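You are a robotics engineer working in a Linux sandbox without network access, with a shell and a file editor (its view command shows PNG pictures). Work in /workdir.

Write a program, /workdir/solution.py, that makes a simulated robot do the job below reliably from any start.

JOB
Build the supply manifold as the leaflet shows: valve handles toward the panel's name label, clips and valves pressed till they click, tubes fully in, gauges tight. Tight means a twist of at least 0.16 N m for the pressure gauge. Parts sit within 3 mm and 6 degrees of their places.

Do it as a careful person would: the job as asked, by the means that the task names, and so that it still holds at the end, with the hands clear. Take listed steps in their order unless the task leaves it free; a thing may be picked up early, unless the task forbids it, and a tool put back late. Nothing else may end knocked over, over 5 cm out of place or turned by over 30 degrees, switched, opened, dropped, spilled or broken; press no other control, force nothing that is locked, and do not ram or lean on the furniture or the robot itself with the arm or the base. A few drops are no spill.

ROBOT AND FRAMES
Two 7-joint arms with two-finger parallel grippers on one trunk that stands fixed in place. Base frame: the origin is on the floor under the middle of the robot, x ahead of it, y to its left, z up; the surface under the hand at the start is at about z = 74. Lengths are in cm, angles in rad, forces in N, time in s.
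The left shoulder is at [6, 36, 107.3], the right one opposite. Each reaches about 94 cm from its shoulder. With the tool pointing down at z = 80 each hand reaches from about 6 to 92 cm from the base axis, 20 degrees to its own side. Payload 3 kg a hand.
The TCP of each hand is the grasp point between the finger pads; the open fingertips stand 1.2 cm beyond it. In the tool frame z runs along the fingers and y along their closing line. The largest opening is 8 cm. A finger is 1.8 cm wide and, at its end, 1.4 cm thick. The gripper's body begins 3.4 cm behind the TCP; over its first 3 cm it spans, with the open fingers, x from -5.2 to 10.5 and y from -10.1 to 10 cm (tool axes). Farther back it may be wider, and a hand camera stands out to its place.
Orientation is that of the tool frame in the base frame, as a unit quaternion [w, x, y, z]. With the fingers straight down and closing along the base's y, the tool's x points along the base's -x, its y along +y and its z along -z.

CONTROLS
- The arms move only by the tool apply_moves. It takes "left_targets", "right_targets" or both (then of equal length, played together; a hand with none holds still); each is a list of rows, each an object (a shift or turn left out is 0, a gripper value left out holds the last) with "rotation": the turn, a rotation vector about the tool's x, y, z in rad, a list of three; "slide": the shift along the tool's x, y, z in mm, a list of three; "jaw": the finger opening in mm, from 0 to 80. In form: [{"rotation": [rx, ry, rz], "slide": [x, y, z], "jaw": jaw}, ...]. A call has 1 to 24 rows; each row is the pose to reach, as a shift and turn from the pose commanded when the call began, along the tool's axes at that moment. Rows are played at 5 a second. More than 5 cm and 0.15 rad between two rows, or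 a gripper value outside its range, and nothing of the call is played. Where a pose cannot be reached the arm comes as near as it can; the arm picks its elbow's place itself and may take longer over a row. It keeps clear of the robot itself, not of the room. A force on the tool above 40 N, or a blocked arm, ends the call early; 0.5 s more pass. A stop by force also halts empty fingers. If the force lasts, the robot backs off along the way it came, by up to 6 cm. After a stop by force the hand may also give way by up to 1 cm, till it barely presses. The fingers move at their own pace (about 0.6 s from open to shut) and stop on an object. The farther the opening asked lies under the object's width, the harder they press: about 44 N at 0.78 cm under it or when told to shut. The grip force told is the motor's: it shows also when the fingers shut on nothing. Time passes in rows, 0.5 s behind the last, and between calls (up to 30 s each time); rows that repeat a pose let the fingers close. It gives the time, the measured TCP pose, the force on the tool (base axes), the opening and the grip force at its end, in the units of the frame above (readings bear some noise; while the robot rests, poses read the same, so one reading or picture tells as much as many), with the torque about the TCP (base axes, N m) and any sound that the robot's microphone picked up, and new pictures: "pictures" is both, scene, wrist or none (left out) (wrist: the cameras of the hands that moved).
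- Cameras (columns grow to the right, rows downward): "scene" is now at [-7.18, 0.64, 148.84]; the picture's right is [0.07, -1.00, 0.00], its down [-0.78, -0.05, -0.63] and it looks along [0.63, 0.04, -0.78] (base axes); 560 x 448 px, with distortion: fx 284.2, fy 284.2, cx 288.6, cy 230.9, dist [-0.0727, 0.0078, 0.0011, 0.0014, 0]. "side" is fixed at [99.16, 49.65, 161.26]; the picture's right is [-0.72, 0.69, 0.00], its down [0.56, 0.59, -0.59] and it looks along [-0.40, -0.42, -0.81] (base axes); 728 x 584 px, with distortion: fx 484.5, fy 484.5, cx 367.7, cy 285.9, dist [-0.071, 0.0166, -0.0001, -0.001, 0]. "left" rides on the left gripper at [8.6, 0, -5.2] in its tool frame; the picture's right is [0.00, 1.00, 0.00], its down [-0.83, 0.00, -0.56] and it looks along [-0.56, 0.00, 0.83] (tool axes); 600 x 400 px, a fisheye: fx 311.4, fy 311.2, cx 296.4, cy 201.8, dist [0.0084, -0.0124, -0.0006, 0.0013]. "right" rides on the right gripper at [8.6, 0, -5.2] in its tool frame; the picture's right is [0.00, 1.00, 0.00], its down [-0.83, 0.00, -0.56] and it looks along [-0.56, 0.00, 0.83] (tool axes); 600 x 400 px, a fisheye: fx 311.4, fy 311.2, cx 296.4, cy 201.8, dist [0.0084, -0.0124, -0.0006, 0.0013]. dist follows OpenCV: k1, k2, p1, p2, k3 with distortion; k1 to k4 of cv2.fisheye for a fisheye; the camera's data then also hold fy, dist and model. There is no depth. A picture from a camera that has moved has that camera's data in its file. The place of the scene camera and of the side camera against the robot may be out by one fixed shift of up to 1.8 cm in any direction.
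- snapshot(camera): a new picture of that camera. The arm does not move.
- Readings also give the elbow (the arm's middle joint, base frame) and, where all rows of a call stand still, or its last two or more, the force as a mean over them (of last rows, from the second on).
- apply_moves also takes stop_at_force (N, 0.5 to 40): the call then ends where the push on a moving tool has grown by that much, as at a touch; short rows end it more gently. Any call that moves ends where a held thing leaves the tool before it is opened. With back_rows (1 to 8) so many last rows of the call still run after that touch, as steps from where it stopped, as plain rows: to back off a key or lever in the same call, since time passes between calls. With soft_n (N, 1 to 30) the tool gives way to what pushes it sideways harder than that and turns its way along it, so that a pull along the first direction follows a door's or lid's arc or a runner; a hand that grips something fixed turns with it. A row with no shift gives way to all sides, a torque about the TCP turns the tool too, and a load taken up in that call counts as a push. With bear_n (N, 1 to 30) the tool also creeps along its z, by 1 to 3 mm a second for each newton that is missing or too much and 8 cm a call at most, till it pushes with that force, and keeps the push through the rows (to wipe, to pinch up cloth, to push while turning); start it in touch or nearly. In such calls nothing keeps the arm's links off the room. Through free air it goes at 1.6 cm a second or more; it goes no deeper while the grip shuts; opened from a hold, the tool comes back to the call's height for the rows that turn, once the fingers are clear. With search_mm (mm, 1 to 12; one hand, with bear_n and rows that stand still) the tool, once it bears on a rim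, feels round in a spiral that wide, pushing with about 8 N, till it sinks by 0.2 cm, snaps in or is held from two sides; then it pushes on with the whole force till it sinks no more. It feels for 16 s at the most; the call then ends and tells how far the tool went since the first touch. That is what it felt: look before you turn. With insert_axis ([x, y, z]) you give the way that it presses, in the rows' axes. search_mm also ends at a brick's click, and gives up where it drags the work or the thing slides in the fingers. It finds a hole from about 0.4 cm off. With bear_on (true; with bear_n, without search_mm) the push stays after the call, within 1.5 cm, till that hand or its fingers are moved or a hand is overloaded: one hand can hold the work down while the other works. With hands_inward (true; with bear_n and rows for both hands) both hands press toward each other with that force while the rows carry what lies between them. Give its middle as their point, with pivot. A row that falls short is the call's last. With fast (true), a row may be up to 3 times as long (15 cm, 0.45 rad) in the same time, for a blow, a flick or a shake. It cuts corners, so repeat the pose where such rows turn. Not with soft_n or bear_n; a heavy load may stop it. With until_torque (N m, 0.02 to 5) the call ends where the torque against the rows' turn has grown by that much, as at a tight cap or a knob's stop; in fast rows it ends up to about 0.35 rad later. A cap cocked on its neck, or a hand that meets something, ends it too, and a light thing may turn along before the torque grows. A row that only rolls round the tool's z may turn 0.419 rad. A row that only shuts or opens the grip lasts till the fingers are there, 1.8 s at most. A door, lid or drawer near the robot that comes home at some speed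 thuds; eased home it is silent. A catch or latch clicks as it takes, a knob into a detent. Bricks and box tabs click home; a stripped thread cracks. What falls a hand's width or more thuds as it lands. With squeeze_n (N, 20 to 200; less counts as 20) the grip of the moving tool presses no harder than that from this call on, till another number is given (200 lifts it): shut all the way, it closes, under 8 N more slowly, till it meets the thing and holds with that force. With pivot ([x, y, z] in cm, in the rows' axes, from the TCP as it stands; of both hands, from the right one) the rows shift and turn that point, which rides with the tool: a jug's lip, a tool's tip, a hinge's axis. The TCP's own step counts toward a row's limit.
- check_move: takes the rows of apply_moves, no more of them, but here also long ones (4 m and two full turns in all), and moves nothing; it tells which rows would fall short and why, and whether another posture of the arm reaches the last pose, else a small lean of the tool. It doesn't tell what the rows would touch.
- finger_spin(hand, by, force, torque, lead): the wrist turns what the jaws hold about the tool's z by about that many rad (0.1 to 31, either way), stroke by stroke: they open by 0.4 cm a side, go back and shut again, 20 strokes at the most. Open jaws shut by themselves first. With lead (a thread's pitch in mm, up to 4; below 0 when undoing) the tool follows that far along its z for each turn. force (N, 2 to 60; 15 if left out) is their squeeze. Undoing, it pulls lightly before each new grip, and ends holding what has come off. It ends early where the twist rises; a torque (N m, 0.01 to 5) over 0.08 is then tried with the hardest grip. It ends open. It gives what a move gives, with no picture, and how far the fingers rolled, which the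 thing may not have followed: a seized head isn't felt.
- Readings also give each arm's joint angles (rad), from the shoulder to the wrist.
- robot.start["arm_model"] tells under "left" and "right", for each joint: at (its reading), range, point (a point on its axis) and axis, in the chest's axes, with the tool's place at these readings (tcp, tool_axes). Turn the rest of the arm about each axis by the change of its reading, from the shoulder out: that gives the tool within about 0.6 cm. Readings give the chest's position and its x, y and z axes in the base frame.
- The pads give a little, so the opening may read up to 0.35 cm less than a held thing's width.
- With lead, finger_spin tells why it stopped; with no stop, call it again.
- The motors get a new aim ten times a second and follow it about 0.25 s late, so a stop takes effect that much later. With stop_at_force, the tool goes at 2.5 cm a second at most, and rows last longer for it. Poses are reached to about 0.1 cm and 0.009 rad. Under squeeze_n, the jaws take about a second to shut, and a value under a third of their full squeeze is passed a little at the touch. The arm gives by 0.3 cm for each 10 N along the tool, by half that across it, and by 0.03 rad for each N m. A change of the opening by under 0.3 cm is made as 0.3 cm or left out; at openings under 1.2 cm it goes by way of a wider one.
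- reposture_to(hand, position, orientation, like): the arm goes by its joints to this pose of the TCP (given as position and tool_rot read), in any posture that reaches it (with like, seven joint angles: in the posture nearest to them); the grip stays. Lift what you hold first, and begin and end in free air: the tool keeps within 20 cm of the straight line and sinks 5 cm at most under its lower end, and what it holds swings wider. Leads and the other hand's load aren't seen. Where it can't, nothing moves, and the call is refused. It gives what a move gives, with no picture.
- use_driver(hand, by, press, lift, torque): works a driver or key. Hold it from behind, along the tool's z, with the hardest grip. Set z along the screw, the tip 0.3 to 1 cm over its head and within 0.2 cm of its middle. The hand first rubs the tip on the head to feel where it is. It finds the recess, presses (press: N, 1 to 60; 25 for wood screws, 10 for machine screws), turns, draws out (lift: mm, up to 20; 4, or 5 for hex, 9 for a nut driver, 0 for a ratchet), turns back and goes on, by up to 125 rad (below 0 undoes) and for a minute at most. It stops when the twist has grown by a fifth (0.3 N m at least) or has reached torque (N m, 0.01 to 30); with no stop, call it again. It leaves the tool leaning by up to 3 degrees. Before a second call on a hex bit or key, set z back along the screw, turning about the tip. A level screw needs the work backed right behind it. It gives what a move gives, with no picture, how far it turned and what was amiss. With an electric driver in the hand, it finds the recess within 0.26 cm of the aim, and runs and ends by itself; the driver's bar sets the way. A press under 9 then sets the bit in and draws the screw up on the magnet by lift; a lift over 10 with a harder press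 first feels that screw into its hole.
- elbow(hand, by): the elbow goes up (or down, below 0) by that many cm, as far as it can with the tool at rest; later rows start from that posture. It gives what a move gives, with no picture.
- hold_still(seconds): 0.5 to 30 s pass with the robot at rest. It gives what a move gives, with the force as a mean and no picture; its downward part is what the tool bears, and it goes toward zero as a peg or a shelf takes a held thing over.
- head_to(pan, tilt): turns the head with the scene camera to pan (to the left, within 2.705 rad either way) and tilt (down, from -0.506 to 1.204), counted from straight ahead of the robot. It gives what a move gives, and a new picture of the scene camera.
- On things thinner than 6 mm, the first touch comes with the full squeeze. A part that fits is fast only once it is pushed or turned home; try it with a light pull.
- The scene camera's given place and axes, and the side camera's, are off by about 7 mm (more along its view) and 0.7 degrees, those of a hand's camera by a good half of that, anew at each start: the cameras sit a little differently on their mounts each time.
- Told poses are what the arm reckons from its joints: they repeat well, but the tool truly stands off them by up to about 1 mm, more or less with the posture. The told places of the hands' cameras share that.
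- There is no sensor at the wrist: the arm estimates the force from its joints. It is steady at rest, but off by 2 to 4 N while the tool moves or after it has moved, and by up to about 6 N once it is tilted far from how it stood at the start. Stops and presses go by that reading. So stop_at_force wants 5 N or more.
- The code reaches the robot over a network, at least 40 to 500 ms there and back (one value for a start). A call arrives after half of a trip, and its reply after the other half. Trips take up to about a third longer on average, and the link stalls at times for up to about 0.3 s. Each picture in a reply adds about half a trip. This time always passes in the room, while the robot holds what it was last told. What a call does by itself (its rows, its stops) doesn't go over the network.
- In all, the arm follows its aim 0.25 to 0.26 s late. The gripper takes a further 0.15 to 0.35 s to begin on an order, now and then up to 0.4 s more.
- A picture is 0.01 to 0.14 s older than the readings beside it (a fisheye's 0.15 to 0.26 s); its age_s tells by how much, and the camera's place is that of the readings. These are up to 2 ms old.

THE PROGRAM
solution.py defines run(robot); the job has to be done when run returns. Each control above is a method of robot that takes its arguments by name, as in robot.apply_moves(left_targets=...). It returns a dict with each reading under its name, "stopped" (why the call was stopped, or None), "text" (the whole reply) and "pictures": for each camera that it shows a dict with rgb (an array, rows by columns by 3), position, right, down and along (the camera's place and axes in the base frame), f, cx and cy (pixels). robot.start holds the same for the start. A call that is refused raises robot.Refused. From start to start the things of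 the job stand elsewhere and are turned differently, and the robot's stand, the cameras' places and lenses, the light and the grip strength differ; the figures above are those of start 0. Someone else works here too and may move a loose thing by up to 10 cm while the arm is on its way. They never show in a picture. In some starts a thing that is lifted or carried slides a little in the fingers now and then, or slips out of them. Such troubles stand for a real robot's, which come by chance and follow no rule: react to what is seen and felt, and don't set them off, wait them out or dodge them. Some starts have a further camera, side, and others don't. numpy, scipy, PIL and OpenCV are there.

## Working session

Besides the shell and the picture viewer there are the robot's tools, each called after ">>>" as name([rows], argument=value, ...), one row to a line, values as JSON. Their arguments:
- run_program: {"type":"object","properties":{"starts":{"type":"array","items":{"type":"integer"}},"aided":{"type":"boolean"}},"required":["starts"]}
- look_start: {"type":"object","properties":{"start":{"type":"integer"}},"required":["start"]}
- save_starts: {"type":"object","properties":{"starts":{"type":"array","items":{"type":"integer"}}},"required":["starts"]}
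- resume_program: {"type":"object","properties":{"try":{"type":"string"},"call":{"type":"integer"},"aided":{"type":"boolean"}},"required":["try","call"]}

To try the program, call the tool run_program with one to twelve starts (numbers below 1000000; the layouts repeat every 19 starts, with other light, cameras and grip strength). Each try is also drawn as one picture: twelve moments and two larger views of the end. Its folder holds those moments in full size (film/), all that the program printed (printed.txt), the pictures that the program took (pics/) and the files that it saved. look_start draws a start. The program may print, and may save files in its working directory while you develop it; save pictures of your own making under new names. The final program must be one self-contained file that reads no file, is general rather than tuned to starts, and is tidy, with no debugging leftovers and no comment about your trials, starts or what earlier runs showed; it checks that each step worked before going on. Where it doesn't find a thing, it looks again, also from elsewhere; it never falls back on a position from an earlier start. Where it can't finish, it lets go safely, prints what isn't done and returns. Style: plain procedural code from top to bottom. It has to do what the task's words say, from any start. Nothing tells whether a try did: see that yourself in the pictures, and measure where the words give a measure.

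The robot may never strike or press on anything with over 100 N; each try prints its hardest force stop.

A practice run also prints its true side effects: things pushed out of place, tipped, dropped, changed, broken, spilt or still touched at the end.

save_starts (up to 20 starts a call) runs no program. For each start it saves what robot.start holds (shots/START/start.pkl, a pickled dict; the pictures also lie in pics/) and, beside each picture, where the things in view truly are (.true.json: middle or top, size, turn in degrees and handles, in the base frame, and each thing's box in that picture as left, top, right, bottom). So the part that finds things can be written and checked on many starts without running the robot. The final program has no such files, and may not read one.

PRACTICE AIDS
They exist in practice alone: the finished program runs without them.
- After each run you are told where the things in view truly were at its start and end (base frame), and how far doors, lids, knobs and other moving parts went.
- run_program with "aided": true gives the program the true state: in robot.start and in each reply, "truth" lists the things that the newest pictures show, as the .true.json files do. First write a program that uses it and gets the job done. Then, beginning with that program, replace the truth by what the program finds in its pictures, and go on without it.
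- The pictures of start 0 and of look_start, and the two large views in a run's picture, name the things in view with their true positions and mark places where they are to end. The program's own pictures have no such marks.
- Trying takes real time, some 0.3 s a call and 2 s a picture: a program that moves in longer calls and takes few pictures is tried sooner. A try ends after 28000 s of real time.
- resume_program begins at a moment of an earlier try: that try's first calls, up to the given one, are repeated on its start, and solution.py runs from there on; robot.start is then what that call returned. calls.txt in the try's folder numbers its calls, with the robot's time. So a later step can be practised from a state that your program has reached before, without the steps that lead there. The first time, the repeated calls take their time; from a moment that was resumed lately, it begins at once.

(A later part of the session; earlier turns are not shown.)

View /workdir/runs/027_start514/film.png

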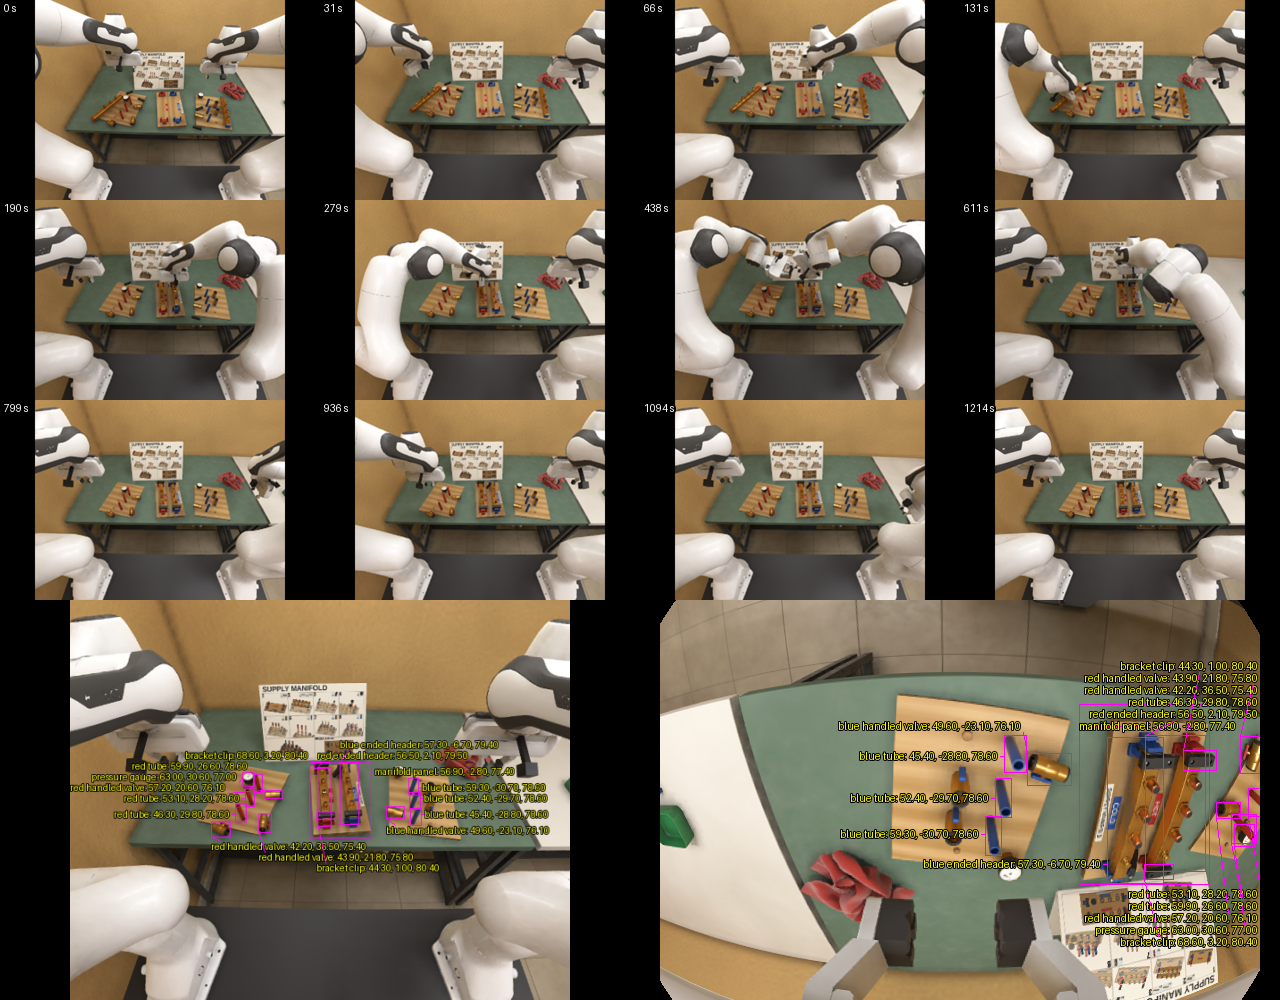

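```bash
cd /workdir && awk '/== checkpoint 291/,/== checkpoint 452/' runs/027_start514/log.txt | cut -c1-330 | grep -v 'repos' | sed -n 22,110p
```

```text
  #306 look left pic 307
  #307 look right pic 308
fit_held: clip sup 0.88 moved in tool [ 0.01 -0.05 -0.1 ] r[ 0.4  0.1 -0.2] now [63.59 -1.52 97.86] r[ 63.1 -72.1  69.1] T?
  #308 513.2 apply r 12r [-0.5 -0.7 50.8] 0.0 j-1 {'stop_at_force': 9} -> p=[63.58, -1.83, 97.92] F=[-2.3, -0.2, -1.7] M=[0.18, -0.11, -0.07] o=6.72 g=0.0 q=[0.44, 0.52, -0.19, 1.97, 1.89, 1.41, -2.54] ap=10 | 
  #309 515.1 apply r 5r [0. 0. 0.] 0.0 j0.0  -> p=[63.55, -1.83, 97.92] F=[-2.7, -0.25, -1.76] M=[0.19, -0.12, -0.04] o=5.78 g=28.7 q=[0.44, 0.52, -0.19, 1.98, 1.89, 1.41, -2.54] ap=10 | 
  #310 516.7 apply r 5r [0. 0. 0.] 0.0 j0.0  -> p=[63.55, -1.83, 97.91] F=[-2.79, -0.26, -1.73] M=[0.18, -0.13, -0.08] o=5.78 g=29.1 q=[0.44, 0.52, -0.19, 1.98, 1.89, 1.41, -2.54] ap=10 | 
  #311 518.7 apply l 5r [0. 0. 0.] 0.0 j27.0  -> p=[63.59, -0.64, 97.86] F=[0.93, -0.98, 1.61] M=[-0.14, 0.26, -0.09] o=2.72 g=0.0 q=[-0.41, 0.84, 0.84, 1.82, 1.29, 1.06, -0.91] ap=10 | 
  #312 521.6 apply l 12r [   0.   -0. -100.] 0.0 j-1  -> p=[64.72, 9.33, 97.64] F=[0.8, -1.5, 1.5] M=[-0.13, 0.2, -0.09] o=2.72 g=0.1 q=[-0.56, 0.79, 0.78, 1.85, 1.2, 1.22, -0.89] ap=20 | 
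  #313 look right pic 314
fit_held: clip sup 0.74 moved in tool [-0.12 -0.   -0.05] r[-0.  -0.1  0.1] now [63.58 -1.5  98.02] r[ 63.6 -72.2  69. ] T?
  #316 528.1 apply l 15r [ 298.  -146.5 -229.7] 1.6 j-1  -> p=[36.84, 35.92, 109.84] F=[-0.2, 0.7, -0.4] M=[0.0, -0.08, -0.09] o=2.72 g=0.0 q=[-0.06, -0.8, 0.05, 2.7, 0.04, 1.24, -0.03] ap=38 | 
  #317 529.1 apply l 2r [-1.6  0.8 -1.6] 0.0 j-1  -> p=[37.04, 36.02, 110.01] F=[-0.7, -0.4, -0.7] M=[0.04, -0.09, -0.07] o=2.72 g=0.0 q=[-0.06, -0.8, 0.05, 2.7, 0.04, 1.24, -0.04] ap=38 | 
hand_over: DONE
  #318 532.3 apply r 12r [ 48.7 -25.2 -14.1] 1.29 j-1  -> p=[66.25, -3.55, 93.19] F=[-1.6, 1.0, -1.6] M=[0.04, -0.14, 0.12] o=5.78 g=29.1 q=[0.61, 0.71, -0.4, 1.52, 1.08, 1.4, -1.09] ap=35 | 
  #319 535.2 apply r 12r [ 19.1 -82.5  35.5] 1.13 j-1  -> p=[69.15, -5.68, 84.77] F=[0.5, 1.5, -1.8] M=[-0.17, 0.01, 0.02] o=5.78 g=28.7 q=[1.02, 0.91, -0.74, 1.54, 0.69, 0.97, -0.01] ap=22 | 
  #320 look right pic 321
fit_panel: sup 0.91/126 moved [0.04 0.07 0.01] r[-0.  0.  0.]
fit_held: clip sup 0.54 moved in tool [-0.05  0.   -0.02] r[ 0.2 -0.2  0.2] now [69.32 -5.67 84.49] r[-0.2 -0.2  4.7] T?
  #321 537.4 apply r 7r [-0.5  2.  25.6] 0.01 j-1 {'stop_at_force': 9} -> p=[69.23, -5.42, 82.2] F=[-0.6, 0.6, 0.0] M=[-0.11, -0.15, 0.07] o=5.78 g=29.5 q=[1.01, 0.96, -0.72, 1.52, 0.72, 0.95, -0.02] ap=22 | 
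  #322 look right pic 323
fit_panel: sup 0.89/121 moved [ 0.    0.02 -0.01] r[ 0. -0.  0.]
fit_held: clip sup 0.44 moved in tool [ 0.16 -0.01  0.17] r[  0.3 -17.4   0.1] now [69.31 -5.43 81.81] r[  0.3 -17.6   4.6] DOUBT T?
!! travel: no clear way for the left hand
!! travel: no clear way for the left hand
  #323 550.0 apply l 19r [-407.7 -268.4  109.7] 2.12 j-1  -> p=[77.86, 9.18, 99.0] F=[0.0, -1.2, 1.0] M=[0.17, 0.06, 0.08] o=2.72 g=0.0 q=[0.19, 0.93, 0.16, 0.86, 0.22, 1.44, -1.85] ap=7 | 
  #324 look left pic 325
!! travel: no clear way for the left hand
  #325 556.0 apply l 19r [ -16.4 -488.3 -110.9] 2.12 j-1  -> p=[36.86, 35.82, 110.03] F=[0.6, -0.2, -2.1] M=[0.17, -0.07, 0.06] o=2.72 g=0.2 q=[0.02, -0.8, -0.01, 2.7, -0.01, 1.24, 0.01] ap=22 | 
  #326 557.0 apply l 2r [-1.4  1.8  0.3] 0.0 j-1  -> p=[37.02, 36.04, 110.0] F=[-0.3, -0.2, -1.1] M=[0.13, -0.22, 0.04] o=2.72 g=0.2 q=[0.02, -0.8, -0.01, 2.7, -0.01, 1.24, 0.01] ap=22 | 
side_views: 1
fit_panel: sup 0.79/290 moved [ 0.09  0.   -0.01] r[-0.   0.  -0.1]
fit_held: clip sup 0.58 moved in tool [-0.08 -0.    0.01] r[ 0.  -0.7 -0.4] now [69.34 -5.45 81.77] r[  0.3 -18.    4.8] T?
  #327 560.5 apply r 14r [-2.2 -0.1 -1.7] 0.31 j-1 {'stop_at_force': 9} -> p=[69.37, -5.39, 82.33] F=[-1.7, 0.5, -1.3] M=[0.0, -0.22, 0.13] o=5.78 g=29.0 q=[0.79, 1.1, -0.63, 1.1, 0.66, 1.43, 0.06] ap=26 | 
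  #328 look right pic 329
fit_panel: sup 0.89/123 moved [-0.06 -0.05  0.01] r[ 0.  -0.   0.1]
fit_held: clip sup 0.90 moved in tool [-0.56 -0.    0.16] r[-0.8  4.4 -0.4] now [69.85 -5.34 81.56] r[1.  4.2 5.2] DOUBT T?
!! travel: no clear way for the left hand
!! travel: no clear way for the left hand
!! travel: no clear way for the left hand
!! travel: no clear way for the left hand
  #329 579.0 apply l 19r [-413.3 -268.1  112.4] 2.12 j-1  -> p=[78.45, 9.29, 98.63] F=[-1.6, -0.5, -0.5] M=[-0.07, -0.03, 0.09] o=2.72 g=0.1 q=[0.16, 0.99, 0.23, 0.78, 0.15, 1.48, -1.82] ap=5 | 
  #330 580.0 apply l 2r [-0.7 -0.4 -2. ] 0.01 j-1  -> p=[78.42, 9.31, 98.88] F=[-0.3, -1.2, -0.9] M=[0.02, 0.02, -0.16] o=2.72 g=0.0 q=[0.16, 0.97, 0.23, 0.81, 0.15, 1.46, -1.82] ap=4 | 
  #331 look left pic 332
!! travel: no clear way for the left hand
  #332 586.6 apply l 19r [ -18.4 -492.  -112.9] 2.12 j-1  -> p=[36.91, 36.07, 109.99] F=[0.3, -0.8, -1.3] M=[0.2, -0.04, 0.06] o=2.72 g=0.0 q=[0.07, -0.8, -0.06, 2.7, -0.04, 1.24, 0.04] ap=26 | 
side_views: 1
fit_panel: sup 0.77/288 moved [ 0.07  0.   -0.01] r[-0.   0.  -0.1]
fit_held: clip sup 0.85 moved in tool [ 0.18 -0.   -0.11] r[-0.5  5.3 -0.9] now [69.66 -5.37 81.7 ] r[1.5 9.3 6. ] T?
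  #333 589.0 apply r 8r [ 3.6 -0.8 -0.5] 0.17 j-1 {'stop_at_force': 9} -> p=[69.11, -5.52, 82.48] F=[-0.9, 0.6, -1.8] M=[0.03, -0.09, 0.23] o=5.78 g=28.9 q=[0.93, 1.02, -0.7, 1.34, 0.68, 1.19, 0.05] ap=23 | 
  #334 look right pic 335
fit_panel: sup 0.89/117 moved [-0.11  0.06  0.03] r[-0.  -0.   0.1]
fit_held: clip sup 0.65 moved in tool [-0.13  0.   -0.  ] r[ 0.3  0.7 -0.3] now [69.61 -5.49 81.86] r[-0.7  1.   5.3] T?
  #335 590.1 apply r 2r [ 2.8  0.9 -0.3] 0.02 j-1 {'stop_at_force': 9} -> p=[68.8, -5.42, 82.61] F=[-1.0, 1.6, -1.9] M=[-0.06, -0.1, 0.23] o=5.78 g=29.0 q=[0.95, 1.0, -0.71, 1.39, 0.69, 1.15, 0.04] ap=23 | 
  #336 look right pic 337
fit_panel: sup 0.87/116 moved [0.03 0.   0.  ] r[-0.  -0.   0.1]
fit_held: clip sup 0.67 moved in tool [-0.02  0.    0.01] r[0.2 0.4 0.6] now [69.32 -5.4  81.99] r[-0.3  0.1  4.4] T?
line_up: DONE
  #337 592.0 apply r 6r [-2.2  0.3 16.3] 0.0 j-1 {'stop_at_force': 8} -> p=[68.8, -5.4, 81.67] F=[-0.8, 1.9, -1.2] M=[-0.08, -0.17, 0.23] o=5.78 g=29.2 q=[0.95, 1.01, -0.7, 1.39, 0.69, 1.14, 0.04] ap=23 | stopped in row 6 (right hand): the force on the tool changed by as much as was asked; the commanded pose now lies on the row'
  #338 600.4 apply r 15r [0. 0. 0.] 0.0 j-1 {'bear_n': 10, 'search_mm': 4, 'insert_axis': [-0.14, 0.02, 0.99]} -> p=[68.09, -5.28, 80.65] F=[-0.74, 0.99, 5.77] M=[0.01, -0.14, 0.13] o=5.78 g=28.9 q=[0.95, 1.0, -0.67, 1.43, 0.68, 1.09, 0.04] ap=23 | the right tool went since the first touch: [-0.7, 0.12, -1.01] / stopped in row 1
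  #339 601.4 apply r 2r [-0.6 -0.   3.6] 0.0 j-1  -> p=[68.1, -5.28, 80.64] F=[-2.9, -0.3, 8.6] M=[-0.02, -0.16, 0.09] o=5.78 g=29.4 q=[0.95, 1.0, -0.67, 1.43, 0.68, 1.09, 0.04] ap=23 | 
  #340 602.3 apply r 2r [-0.1 -0.2  3.6] 0.0 j-1  -> p=[68.11, -5.27, 80.64] F=[-5.9, -1.7, 14.7] M=[-0.05, -0.22, 0.17] o=5.78 g=29.4 q=[0.95, 0.99, -0.67, 1.43, 0.68, 1.08, 0.04] ap=23 | 
  #341 603.2 apply r 2r [ 0.3 -0.4  3.7] 0.0 j-1  -> p=[68.11, -5.27, 80.64] F=[-6.2, -0.7, 21.4] M=[-0.09, -0.27, 0.19] o=5.78 g=28.7 q=[0.95, 0.99, -0.67, 1.44, 0.68, 1.07, 0.04] ap=23 | 
  #342 604.2 apply r 2r [ 0.4 -0.2  3.7] 0.0 j-1  -> p=[68.1, -5.29, 80.54] F=[-6.6, -2.1, 25.0] M=[0.18, -0.27, 0.14] o=5.79 g=28.9 q=[0.95, 0.99, -0.66, 1.44, 0.68, 1.06, 0.04] ap=23 | 
  #343 605.1 apply r 2r [ 1.8 -0.5 -9.5] 0.0 j-1  -> p=[68.03, -5.37, 80.53] F=[3.1, 1.2, 6.7] M=[-0.07, -0.11, 0.11] o=5.78 g=29.2 q=[0.95, 0.99, -0.67, 1.44, 0.67, 1.08, 0.04] ap=23 | 
  #344 606.1 apply r 2r [-0.1 -0.1 -3.1] 0.0 j-1  -> p=[67.95, -5.42, 80.54] F=[2.0, 2.1, 2.6] M=[-0.01, -0.01, 0.12] o=5.78 g=29.1 q=[0.95, 0.99, -0.66, 1.44, 0.67, 1.08, 0.04] ap=23 | 
  #345 607.0 apply r 2r [-0.2  0.  -1.7] 0.0 j-1  -> p=[67.92, -5.45, 80.63] F=[1.6, 1.0, 0.4] M=[0.06, 0.08, 0.09] o=5.78 g=28.9 q=[0.95, 0.99, -0.66, 1.44, 0.67, 1.08, 0.04] ap=23 | 
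  #346 look right pic 347
fit_held: clip sup 0.90 moved in tool [ 0.27 -0.    0.02] r[-0.5 -1.3  0.1] now [68.18 -5.44 80.37] r[ 0.3 -1.7  4.2] T?
  #347 609.1 apply r 5r [0. 0. 0.] 0.0 j67.0  -> p=[67.93, -5.44, 80.64] F=[1.61, 0.97, 0.39] M=[0.07, 0.07, 0.08] o=6.69 g=0.0 q=[0.95, 0.99, -0.66, 1.44, 0.67, 1.08, 0.04] ap=23 | 
  #348 611.1 apply r 7r [  0.  -0. -50.] 0.0 j-1  -> p=[68.58, -5.3, 85.56] F=[0.0, 0.1, 0.2] M=[0.05, -0.15, 0.12] o=6.69 g=0.0 q=[0.95, 0.92, -0.69, 1.42, 0.62, 1.16, 0.07] ap=23 | 
  #349 look right pic 350
fit_panel: sup 0.90/124 moved [-0.   -0.03 -0.01] r[-0.   0.  -0.1]
sits_on_seat: False sup 0.95/68 off [-1.41  0.21 -0.03] r[-0.5 -1.4 -1.5] T? panel T[err [-0.01  0.08  0.04] dyaw -0 tilt 0/0 z 77.4]
  #350 616.0 apply r 20r [ 38.8  35.2 -93.3] 1.07 j-1  -> p=[65.69, -1.86, 95.31] F=[-1.5, 1.3, 0.3] M=[-0.13, -0.28, 0.16] o=6.69 g=0.1 q=[1.21, 0.77, -0.91, 1.57, 0.7, 1.15, 1.13] ap=20 | 
  #353 look right pic 354
  #354 621.7 apply r 10r [-19.3 -35.2  -0.2] 1.0 j-1  -> p=[63.73, -5.39, 95.2] F=[-1.4, 1.3, -1.0] M=[-0.15, -0.28, 0.14] o=6.69 g=0.1 q=[0.36, 0.46, 0.14, 1.74, -0.05, 0.99, 0.52] ap=26 | 
  #355 look right pic 356
  #356 624.5 apply r 10r [-19.4 -35.1  -1.4] 1.0 j-1  -> p=[65.68, -8.92, 95.32] F=[0.1, 0.8, -0.8] M=[-0.08, -0.06, 0.1] o=6.69 g=0.1 q=[0.2, 0.48, 0.26, 1.72, -0.17, 1.0, -0.47] ap=29 | 
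  #357 look right pic 358
  #358 627.2 apply r 10r [-19.5 -35.3  -0.3] 1.0 j-1  -> p=[69.75, -9.2, 95.16] F=[-0.4, 0.4, 0.2] M=[-0.01, -0.14, 0.21] o=6.69 g=0.0 q=[0.08, 0.59, 0.4, 1.58, -0.31, 1.03, -1.42] ap=32 | 
  #360 look right pic 361
  #361 631.1 apply r 9r [-19.2 -34.6  -1.7] 1.0 j-1  -> p=[72.11, -5.97, 95.2] F=[-0.7, 0.0, -0.1] M=[0.06, -0.17, 0.23] o=6.69 g=0.1 q=[0.26, 0.66, 0.22, 1.45, -0.19, 1.02, -2.47] ap=30 | 
  #362 look right pic 363
fit_panel: sup 0.77/1345 moved [ 0.   -0.09  0.03] r[-0.   0.  -0.1]
sits_on_seat: False sup 0.87/187 off [-1.47  0.21 -0.07] r[-0.  -0.9 -1.3] T? panel T[err [ 0.   -0.02  0.07] dyaw -0 tilt 0/0 z 77.4]
!! mount: the clip does not sit as it should
!! advance: the clip does not sit as it should
== checkpoint 362
plan_step: 0.4s cost 1.3 clip at [67.9  -5.48 80.38] r[-0.  -1.   3.6] right w5.80 grasp [-0.    0.    0.35] r[  0. 180.   0.] lean 1 way None mounting True goal [69.38 -5.56 80.46] r[-0.1 -0.   4.9]
```

```bash
cd /workdir && cat crop.py; ls runs/027_start514/pics | head -5;  ls runs/027_start514/pics | wc -l
```

```text
"""python3 crop.py RUN cols scale x0 y0 x1 y1 nums... -> v/a.png (gamma brightened); nums may be RUN:num, oNNNN_kind for overlays"""
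import sys,glob,cv2,re,os,numpy as np
def picfiles(r):
    ns=[int(m) for m in re.findall(r'look \w+ pic (\d+)',open(f'/workdir/runs/{r}/log.txt').read())]
    fs=sorted([f for f in glob.glob(f'/workdir/runs/{r}/pics/*.png') if '/000_' not in f and ('_left' in f or '_right' in f)],key=lambda f:int(os.path.basename(f).split('_')[0]))
    return dict(zip(ns[::-1],fs[::-1]))
if __name__=='__main__':
  run,cols,sc=sys.argv[1],int(sys.argv[2]),float(sys.argv[3]); x0,y0,x1,y1=map(int,sys.argv[4:8]); ims=[]
  if os.path.exists('/workdir/v/a.png'): os.remove('/workdir/v/a.png')
  for n in sys.argv[8:]:
    r=run
    if ':' in n: r,n=n.split(':')
    if n.startswith('o'): f=glob.glob(f'/workdir/runs/{r}/{n}*.jpg')[0]; im=cv2.imread(f)[2*y0:2*y1,2*x0:2*x1]; s=sc/2
    else: im=cv2.imread(picfiles(r)[int(n)])[y0:y1,x0:x1]; s=sc
    im=cv2.resize(im,(int((x1-x0)*sc),int((y1-y0)*sc)),interpolation=cv2.INTER_CUBIC if s>1 else cv2.INTER_AREA); im=(255*(im/255)**0.75).astype(np.uint8)
    cv2.putText(im,n,(4,18),0,0.6,(0,255,255),2); ims.append(im)
  while len(ims)%cols: ims.append(0*ims[0])
  cv2.imwrite('/workdir/v/a.png',np.vstack([np.hstack(ims[i:i+cols]) for i in range(0,len(ims),cols)]))
000_left.json
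000_left.png
000_right.json
000_right.png
000_scene.json
520
```

```bash
cd /workdir && export OMP_NUM_THREADS=1 OPENBLAS_NUM_THREADS=1 && python3 crop.py 027_start514 4 1.6 190 40 410 240 314 321 323 329 335 337 347 350; ls runs/027_start514/o* 2>/dev/null | head -3
```

```text
(no output)
```

View /workdir/v/a.png

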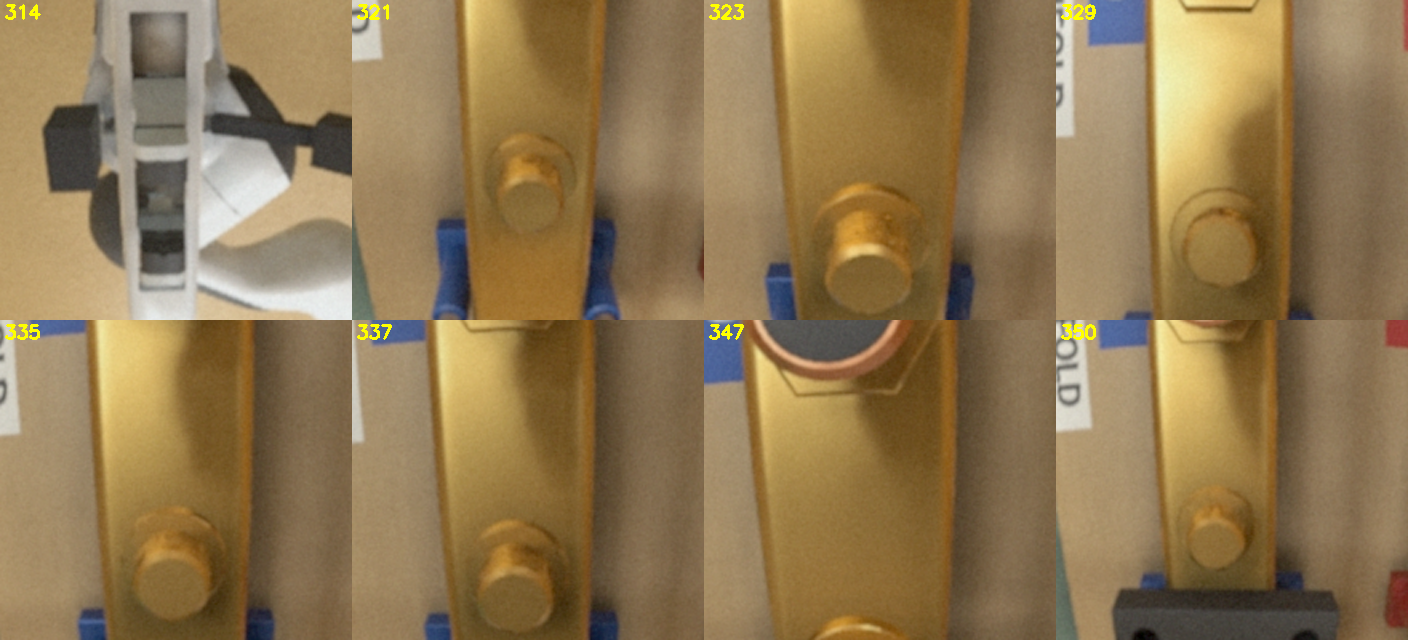

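```bash
cd /workdir && export OMP_NUM_THREADS=1 OPENBLAS_NUM_THREADS=1 && python3 crop.py 027_start514 4 1.2 150 180 450 400 314 321 323 329 335 337 347 350; awk '/== checkpoint 362/,/== checkpoint 452/' runs/027_start514/log.txt | cut -c1-300 | sed -n 1,40p
```

```text
== checkpoint 362
plan_step: 0.4s cost 1.3 clip at [67.9  -5.48 80.38] r[-0.  -1.   3.6] right w5.80 grasp [-0.    0.    0.35] r[  0. 180.   0.] lean 1 way None mounting True goal [69.38 -5.56 80.46] r[-0.1 -0.   4.9]
  #363 635.4 apply r 13r [-21.7   0.6   1.3] 1.47 j67.0  -> p=[69.93, -5.77, 95.0] F=[-0.1, -0.9, -1.2] M=[0.2, -0.11, 0.1] o=6.69 g=0.1 q=[0.47, 0.59, -0.03, 1.54, -0.0, 0.99, -1.08] ap=28 | 
  #364 638.5 apply r 13r [-2.1 21.2  2. ] 1.47 j67.0  -> p=[67.88, -5.46, 94.76] F=[-0.7, -0.6, -0.3] M=[0.11, -0.21, 0.14] o=6.69 g=0.0 q=[0.69, 0.56, -0.28, 1.61, 0.17, 0.97, 0.3] ap=26 | 
  #365 look right pic 366
astray: t0.57/12 g0.84/43 c0.84/43 | [0.05 0.05 0.02] r[-0.3  1.7 -0. ]
  #366 640.1 apply r 4r [  0.3   1.  100. ] 0.03 j67.0  -> p=[67.96, -5.3, 84.7] F=[-0.2, 0.0, 0.0] M=[-0.06, -0.13, 0.19] o=6.69 g=0.1 q=[0.65, 0.73, -0.23, 1.61, 0.21, 0.84, 0.27] ap=26 | 
  #367 look right pic 368
astray: g0.57/13 c0.77/70 | [-0.05 -0.01 -0.04] r[-0.2  1.1 -0.4]
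  #368 642.6 apply r 9r [ 0.1 -1.2 39.8] 0.03 j-1 {'stop_at_force': 9} -> p=[67.89, -5.46, 80.75] F=[0.7, 0.0, 0.7] M=[0.11, -0.04, 0.14] o=6.69 g=0.3 q=[0.64, 0.81, -0.22, 1.58, 0.22, 0.82, 0.28] ap=27 | 
  #369 644.6 apply r 5r [0. 0. 0.] 0.0 j0.0  -> p=[67.89, -5.47, 80.74] F=[0.67, 0.09, 0.67] M=[0.12, -0.03, 0.15] o=5.78 g=28.9 q=[0.64, 0.81, -0.22, 1.58, 0.22, 0.82, 0.28] ap=27 | 
  #370 646.1 apply r 5r [0. 0. 0.] 0.0 j0.0  -> p=[67.89, -5.47, 80.74] F=[0.68, 0.14, 0.65] M=[0.11, -0.03, 0.14] o=5.78 g=29.4 q=[0.64, 0.81, -0.22, 1.58, 0.22, 0.82, 0.28] ap=27 | 
  #371 648.2 apply r 8r [  1.4  -0.4 -40. ] 0.0 j-1 {'stop_at_force': 14.2} -> p=[67.89, -5.47, 84.67] F=[0.3, -0.2, -1.5] M=[0.03, -0.05, 0.1] o=3.98 g=0.0 q=[0.64, 0.74, -0.22, 1.59, 0.2, 0.87, 0.29] ap=26 | stopped in row 7 (right hand): the held thing left the tool; the commanded pose is now the
  #372 650.5 apply r 5r [0. 0. 0.] 0.0 j67.0  -> p=[67.92, -5.45, 84.71] F=[-0.03, -0.7, -1.41] M=[0.09, -0.12, 0.11] o=6.74 g=0.0 q=[0.64, 0.74, -0.22, 1.59, 0.2, 0.87, 0.29] ap=26 | 
  #373 652.5 apply r 7r [ -0.   0. -50.] 0.0 j-1  -> p=[68.02, -5.43, 89.67] F=[-2.0, -0.3, -2.0] M=[0.18, -0.31, 0.13] o=6.74 g=0.0 q=[0.65, 0.66, -0.23, 1.58, 0.18, 0.96, 0.3] ap=26 | 
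!! pick: the right hand did not get to its aim (stopped in row 7 (right hand): the held thing left the tool; the commanded pose is now the measured one)
!! advance: the right hand did not get to its aim (stopped in row 7 (right hand): the held thing left the tool; the commanded pose is now the measured one)
  #374 655.1 apply r 10r [ 39.8  62.9 -62.2] 1.05 j-1  -> p=[63.93, 0.7, 95.95] F=[-1.6, 0.0, -2.0] M=[0.03, -0.22, 0.14] o=6.74 g=0.0 q=[0.87, 0.56, -0.38, 1.61, 0.29, 1.02, 1.38] ap=20 | 
  #375 656.5 repos r  {'position': [63.93, 0.7, 95.95], 'orientation': [-0.02, 0.48, 0.88, 0.01], 'like': [0.55, 0.53, 0.0, 1.62, 0.06, 1.0, 1.52]} -> p=[63.89, 0.68, 95.94] F=[-0.7, -1.0, -0.6] M=[0.17, -0.16, 0.19] o=6.74 g=0.1 q=[0.56, 0.52, -0.0, 1.62, 0.06, 1.0, 1.52] ap=21 | 
  #376 look right pic 377
  #377 659.1 apply r 9r [-33.4 -61.5  -2. ] 1.0 j-1  -> p=[60.55, -5.51, 96.0] F=[-0.6, 0.4, -0.9] M=[-0.08, -0.14, 0.16] o=6.74 g=0.1 q=[0.39, 0.37, 0.12, 1.86, -0.03, 0.96, 0.52] ap=25 | 
  #378 look right pic 379
  #379 661.6 apply r 9r [-33.5 -61.5  -1. ] 1.0 j-1  -> p=[63.93, -11.62, 95.86] F=[0.6, 0.2, -1.1] M=[-0.02, 0.0, 0.11] o=6.74 g=0.1 q=[0.21, 0.39, 0.22, 1.84, -0.13, 0.97, -0.52] ap=31 | 
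  #380 look right pic 381
  #381 664.3 apply r 10r [-33.3 -61.8  -3.2] 1.0 j-1  -> p=[70.96, -12.14, 96.04] F=[0.0, 1.6, 0.4] M=[-0.16, -0.07, 0.12] o=6.74 g=0.0 q=[0.09, 0.57, 0.34, 1.58, -0.26, 1.03, -1.49] ap=34 | 
  #382 look right pic 383
  #383 667.1 apply r 10r [-34.1 -61.3  -0.7] 1.0 j-1  -> p=[75.08, -6.5, 95.92] F=[-0.7, -0.2, -0.8] M=[0.01, -0.14, 0.1] o=6.74 g=0.0 q=[0.08, 0.79, 0.48, 1.27, -0.41, 1.13, -2.4] ap=33 | 
  #384 668.6 repos r  {'position': [75.08, -6.5, 95.92], 'orientation': [0.0, 1.0, -0.07, 0.03], 'like': [0.41, 0.73, 0.0, 1.29, -0.04, 1.08, -2.58]} -> p=[75.09, -6.46, 95.91] F=[-1.0, -0.3, -2.8] M=[0.04, -0.21, 0.05] o=6.74 g=0.0 q=[0.39, 0.73, 0.03, 1.29, -0.06, 1.08, -2.56] ap=31 | 
  #385 look right pic 386
fit_panel: sup 0.78/1371 moved [ 0.01 -0.07 -0.02] r[-0.  -0.   0.1]
astray: t0.95/54 t0.96/56 t0.78/102 t0.91/25 t0.68/55 t0.75/88 g0.85/143 g0.81/70 v0.72/68 v0.73/67 v0.68/137 v0.50/68 v0.67/155 v0.72/24 | [-0.04 -0.12  0.  ] r[0.  0.1 0. ] [-0.06 -0.11 -0.01] r[ 0.   0.1 -0. ] [-0.08 -0.01  0.  ] r[-0.1  0.2 -0. ] [-0.02 -0.09 -0.01] r[0.1 0.  0. ] [-0.06 -0.01  
astray:  | 
  #386 672.6 apply l 6r [-157.1  -80.6   18. ] 0.25 j-1  -> p=[52.66, 27.98, 108.19] F=[-0.8, 0.6, 0.6] M=[-0.09, -0.18, 0.2] o=2.72 g=0.1 q=[0.13, -0.08, 0.02, 2.1, 0.04, 1.37, 0.14] ap=16 | 
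  #387 look left pic 388
  #388 676.3 apply r 13r [-163.8  173.8  -79. ] 1.5 j-1  -> p=[56.04, -21.36, 102.98] F=[-0.2, 1.4, -1.3] M=[-0.04, -0.07, 0.08] o=6.74 g=0.0 q=[0.44, -0.04, -0.15, 2.24, -0.04, 0.93, -1.18] ap=28 | 
  #389 679.4 apply r 13r [160.3 178.2 -71.9] 1.5 j-1  -> p=[37.04, -36.02, 109.96] F=[1.6, 0.1, -0.7] M=[0.02, 0.07, 0.07] o=6.74 g=0.1 q=[0.11, -0.8, -0.09, 2.7, -0.07, 1.24, 0.06] ap=43 | 
  #390 682.2 apply l 7r [ -17.  -218.4    5.1] 0.42 j-1  -> p=[54.19, 6.21, 107.39] F=[-0.9, 0.8, -0.3] M=[0.01, -0.1, 0.17] o=2.72 g=0.2 q=[0.34, 0.14, 0.22, 1.85, -0.01, 1.3, 0.16] ap=25 | 
  #391 look left pic 392
  #392 685.3 apply l 12r [ -27.8 -106.   107.6] 1.31 j-1  -> p=[51.06, -3.91, 96.2] F=[0.2, 0.1, 0.6] M=[0.07, 0.14, 0.35] o=2.72 g=0.0 q=[0.53, 0.29, 0.19, 1.99, 0.06, 0.87, 1.57] ap=16 | 
  #393 look left pic 394
```

View /workdir/v/a.png

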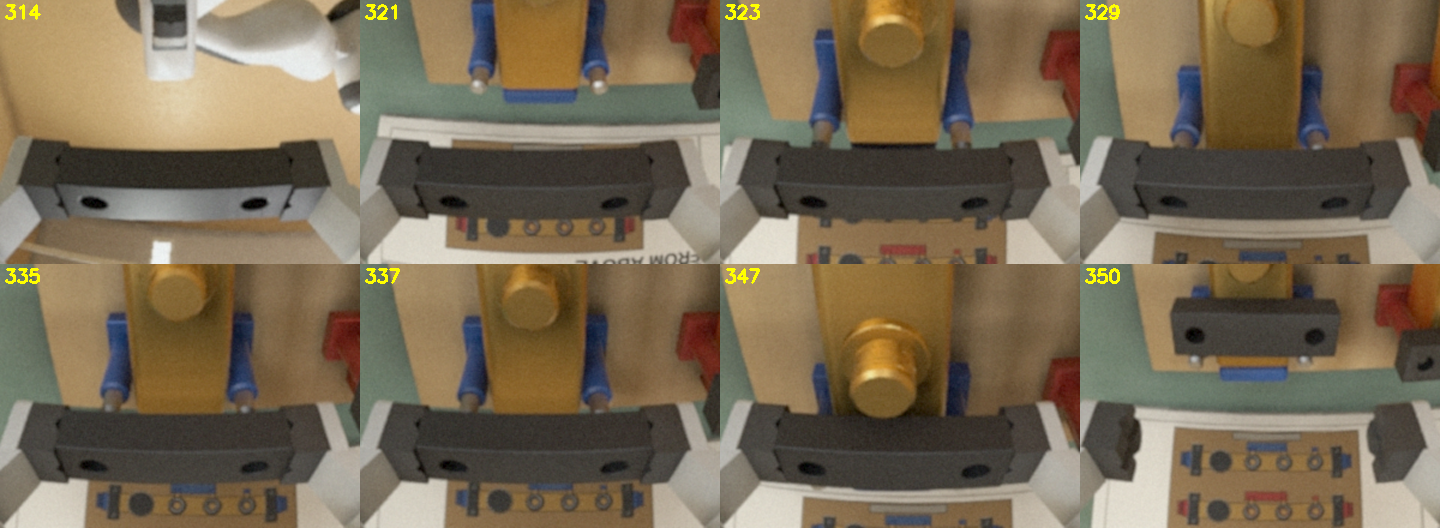

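```bash
cd /workdir && cat slipctx.py; python3 slipctx.py 'runs/027_*' 2>&1 | cut -c1-220
```

```text
import sys,glob,re,numpy as np
for d in sorted(sum((glob.glob('/workdir/runs/'+g) for g in sys.argv[1:]),[])):
    try: L=[l.rstrip() for l in open(d+'/log.txt')]
    except: continue
    picks=sum(l.startswith('plan_step') and 'inf' not in l[:30] for l in L); out=[]
    for i,l in enumerate(L):
        if l.startswith('  #') and 'left the tool' in l:
            j=max(k for k in range(i) if L[k].startswith('plan_step')); kind=L[j].split()[4]
            g=max(k for k in range(i) if L[k].startswith('  #') and ' j0.0 ' in L[k] and ' 5r ' in L[k])
            P=[np.array(eval(re.search(r'p=(\[.*?\])',x).group(1))) for x in L[g:i+1] if x.startswith('  #') and 'p=[' in x and x.split()[3]==l.split()[3]]
            t=float(l.split()[1])-float(L[g].split()[1])
            out.append(f"{kind[0]}{'H' if any(x.startswith('handover') for x in L[j:g]) else ''} {t:.0f}s {np.linalg.norm(P[-1]-P[0]):.0f}cm")
    print(d[-12:],picks,'picks',len(out),'slips:',' | '.join(out))
```

```bash
cd /workdir && cat runs/027_start522/printed.txt | cut -c1-200; grep -v '^  #' runs/027_start522/log.txt | cut -c1-200 | grep -n 'checkpoint\|!!\|mount: DONE\|plan_step' | tail -32
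```

```text
Setback: the valve does not click, so it has to be turned over
Setback: no clear way for the right hand
Setback: no clear way for the right hand
Setback: found no tube that can be taken
Setback: found no tube that can be taken
Setback: found no tube that can be taken
Setback: found no tube that can be taken
Setback: found no tube that can be taken
Not mounted: blue tube
clock 2556.8 cpu 249 MB 399
491:!! advance: no clear way for the right hand
492:== checkpoint 939
493:plan_step: 2.7s cost 12.3 valve at [ 58.52 -59.1   75.25] r[106.6  -0.2  94.4] right w2.60 grasp [0.43 0.25 3.29] r[151.2  40.5 -62.6] lean 45 way None mounting False goal [51.    5.5  76.96] r[ 0.  0
494:!! travel: no clear way for the right hand
495:!! pick: no clear way for the right hand
496:!! advance: no clear way for the right hand
497:== checkpoint 941
498:plan_step: 3.4s cost 11.1 valve at [ 58.52 -59.1   75.25] r[106.6  -0.2  94.4] right w5.92 grasp [ 0.26  0.15 -0.  ] r[ 80.9 -46.7 -46.7] lean 3 way None mounting False goal [ 51.   -20.    75.41] r[-
507:== checkpoint 959
508:plan_step: 1.1s cost 7.1 valve at [ 50.98 -20.04  75.32] r[-44.  -87.2 -69.4] right w2.60 grasp [ 0.65  0.17 -2.62] r[ 134.8   17.8 -103.5] lean 15 way ('[-0.   0.   2.2] r[-68.9 166.3   0. ]', 2.1) m
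529:mount: DONE valve off seat [0. 0. 0.] r[0. 0. 0.] in panel [-8.35 -3.88  9.28] r[0. 0. 0.] t=1973.6
530:== checkpoint 1005
531:plan_step: 5.1s cost 1.1 tube at [59.98 14.57 78.67] r[ -0.1  -0.1 -50.3] right w1.58 grasp [-0.  -0.   0.7] r[180.   0.   0.] lean 0 way None mounting True goal [ 64.48 -15.    88.05] r[  0.    0.1 -
547:mount: DONE tube off seat [0. 0. 0.] r[0. 0. 0.] in panel [ 2.49 -3.86 13.96] r[0. 0. 0.] t=2022.8
548:== checkpoint 1033
549:plan_step: 3.4s cost 1.3 tube at [58.56 29.53 78.73] r[  -0.2    0.1 -149.5] left w1.58 grasp [-0. -0.  3.] r[166.3 -68.9   0. ] lean 0 way None mounting True goal [64.33 -9.57 88.  ] r[ -0.    0.  -8
571:mount: DONE tube off seat [0. 0. 0.] r[0. 0. 0.] in panel [-3.01 -3.72 13.97] r[0. 0. 0.] t=2077.5
572:== checkpoint 1069
577:!! next_pick: found no tube that can be taken
578:!! advance: found no tube that can be taken
579:== checkpoint 1132
584:!! next_pick: found no tube that can be taken
585:!! advance: found no tube that can be taken
586:== checkpoint 1194
591:!! next_pick: found no tube that can be taken
592:!! advance: found no tube that can be taken
593:== checkpoint 1257
598:!! next_pick: found no tube that can be taken
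599:!! advance: found no tube that can be taken
600:== checkpoint 1318
605:!! next_pick: found no tube that can be taken
606:!! advance: found no tube that can be taken
```

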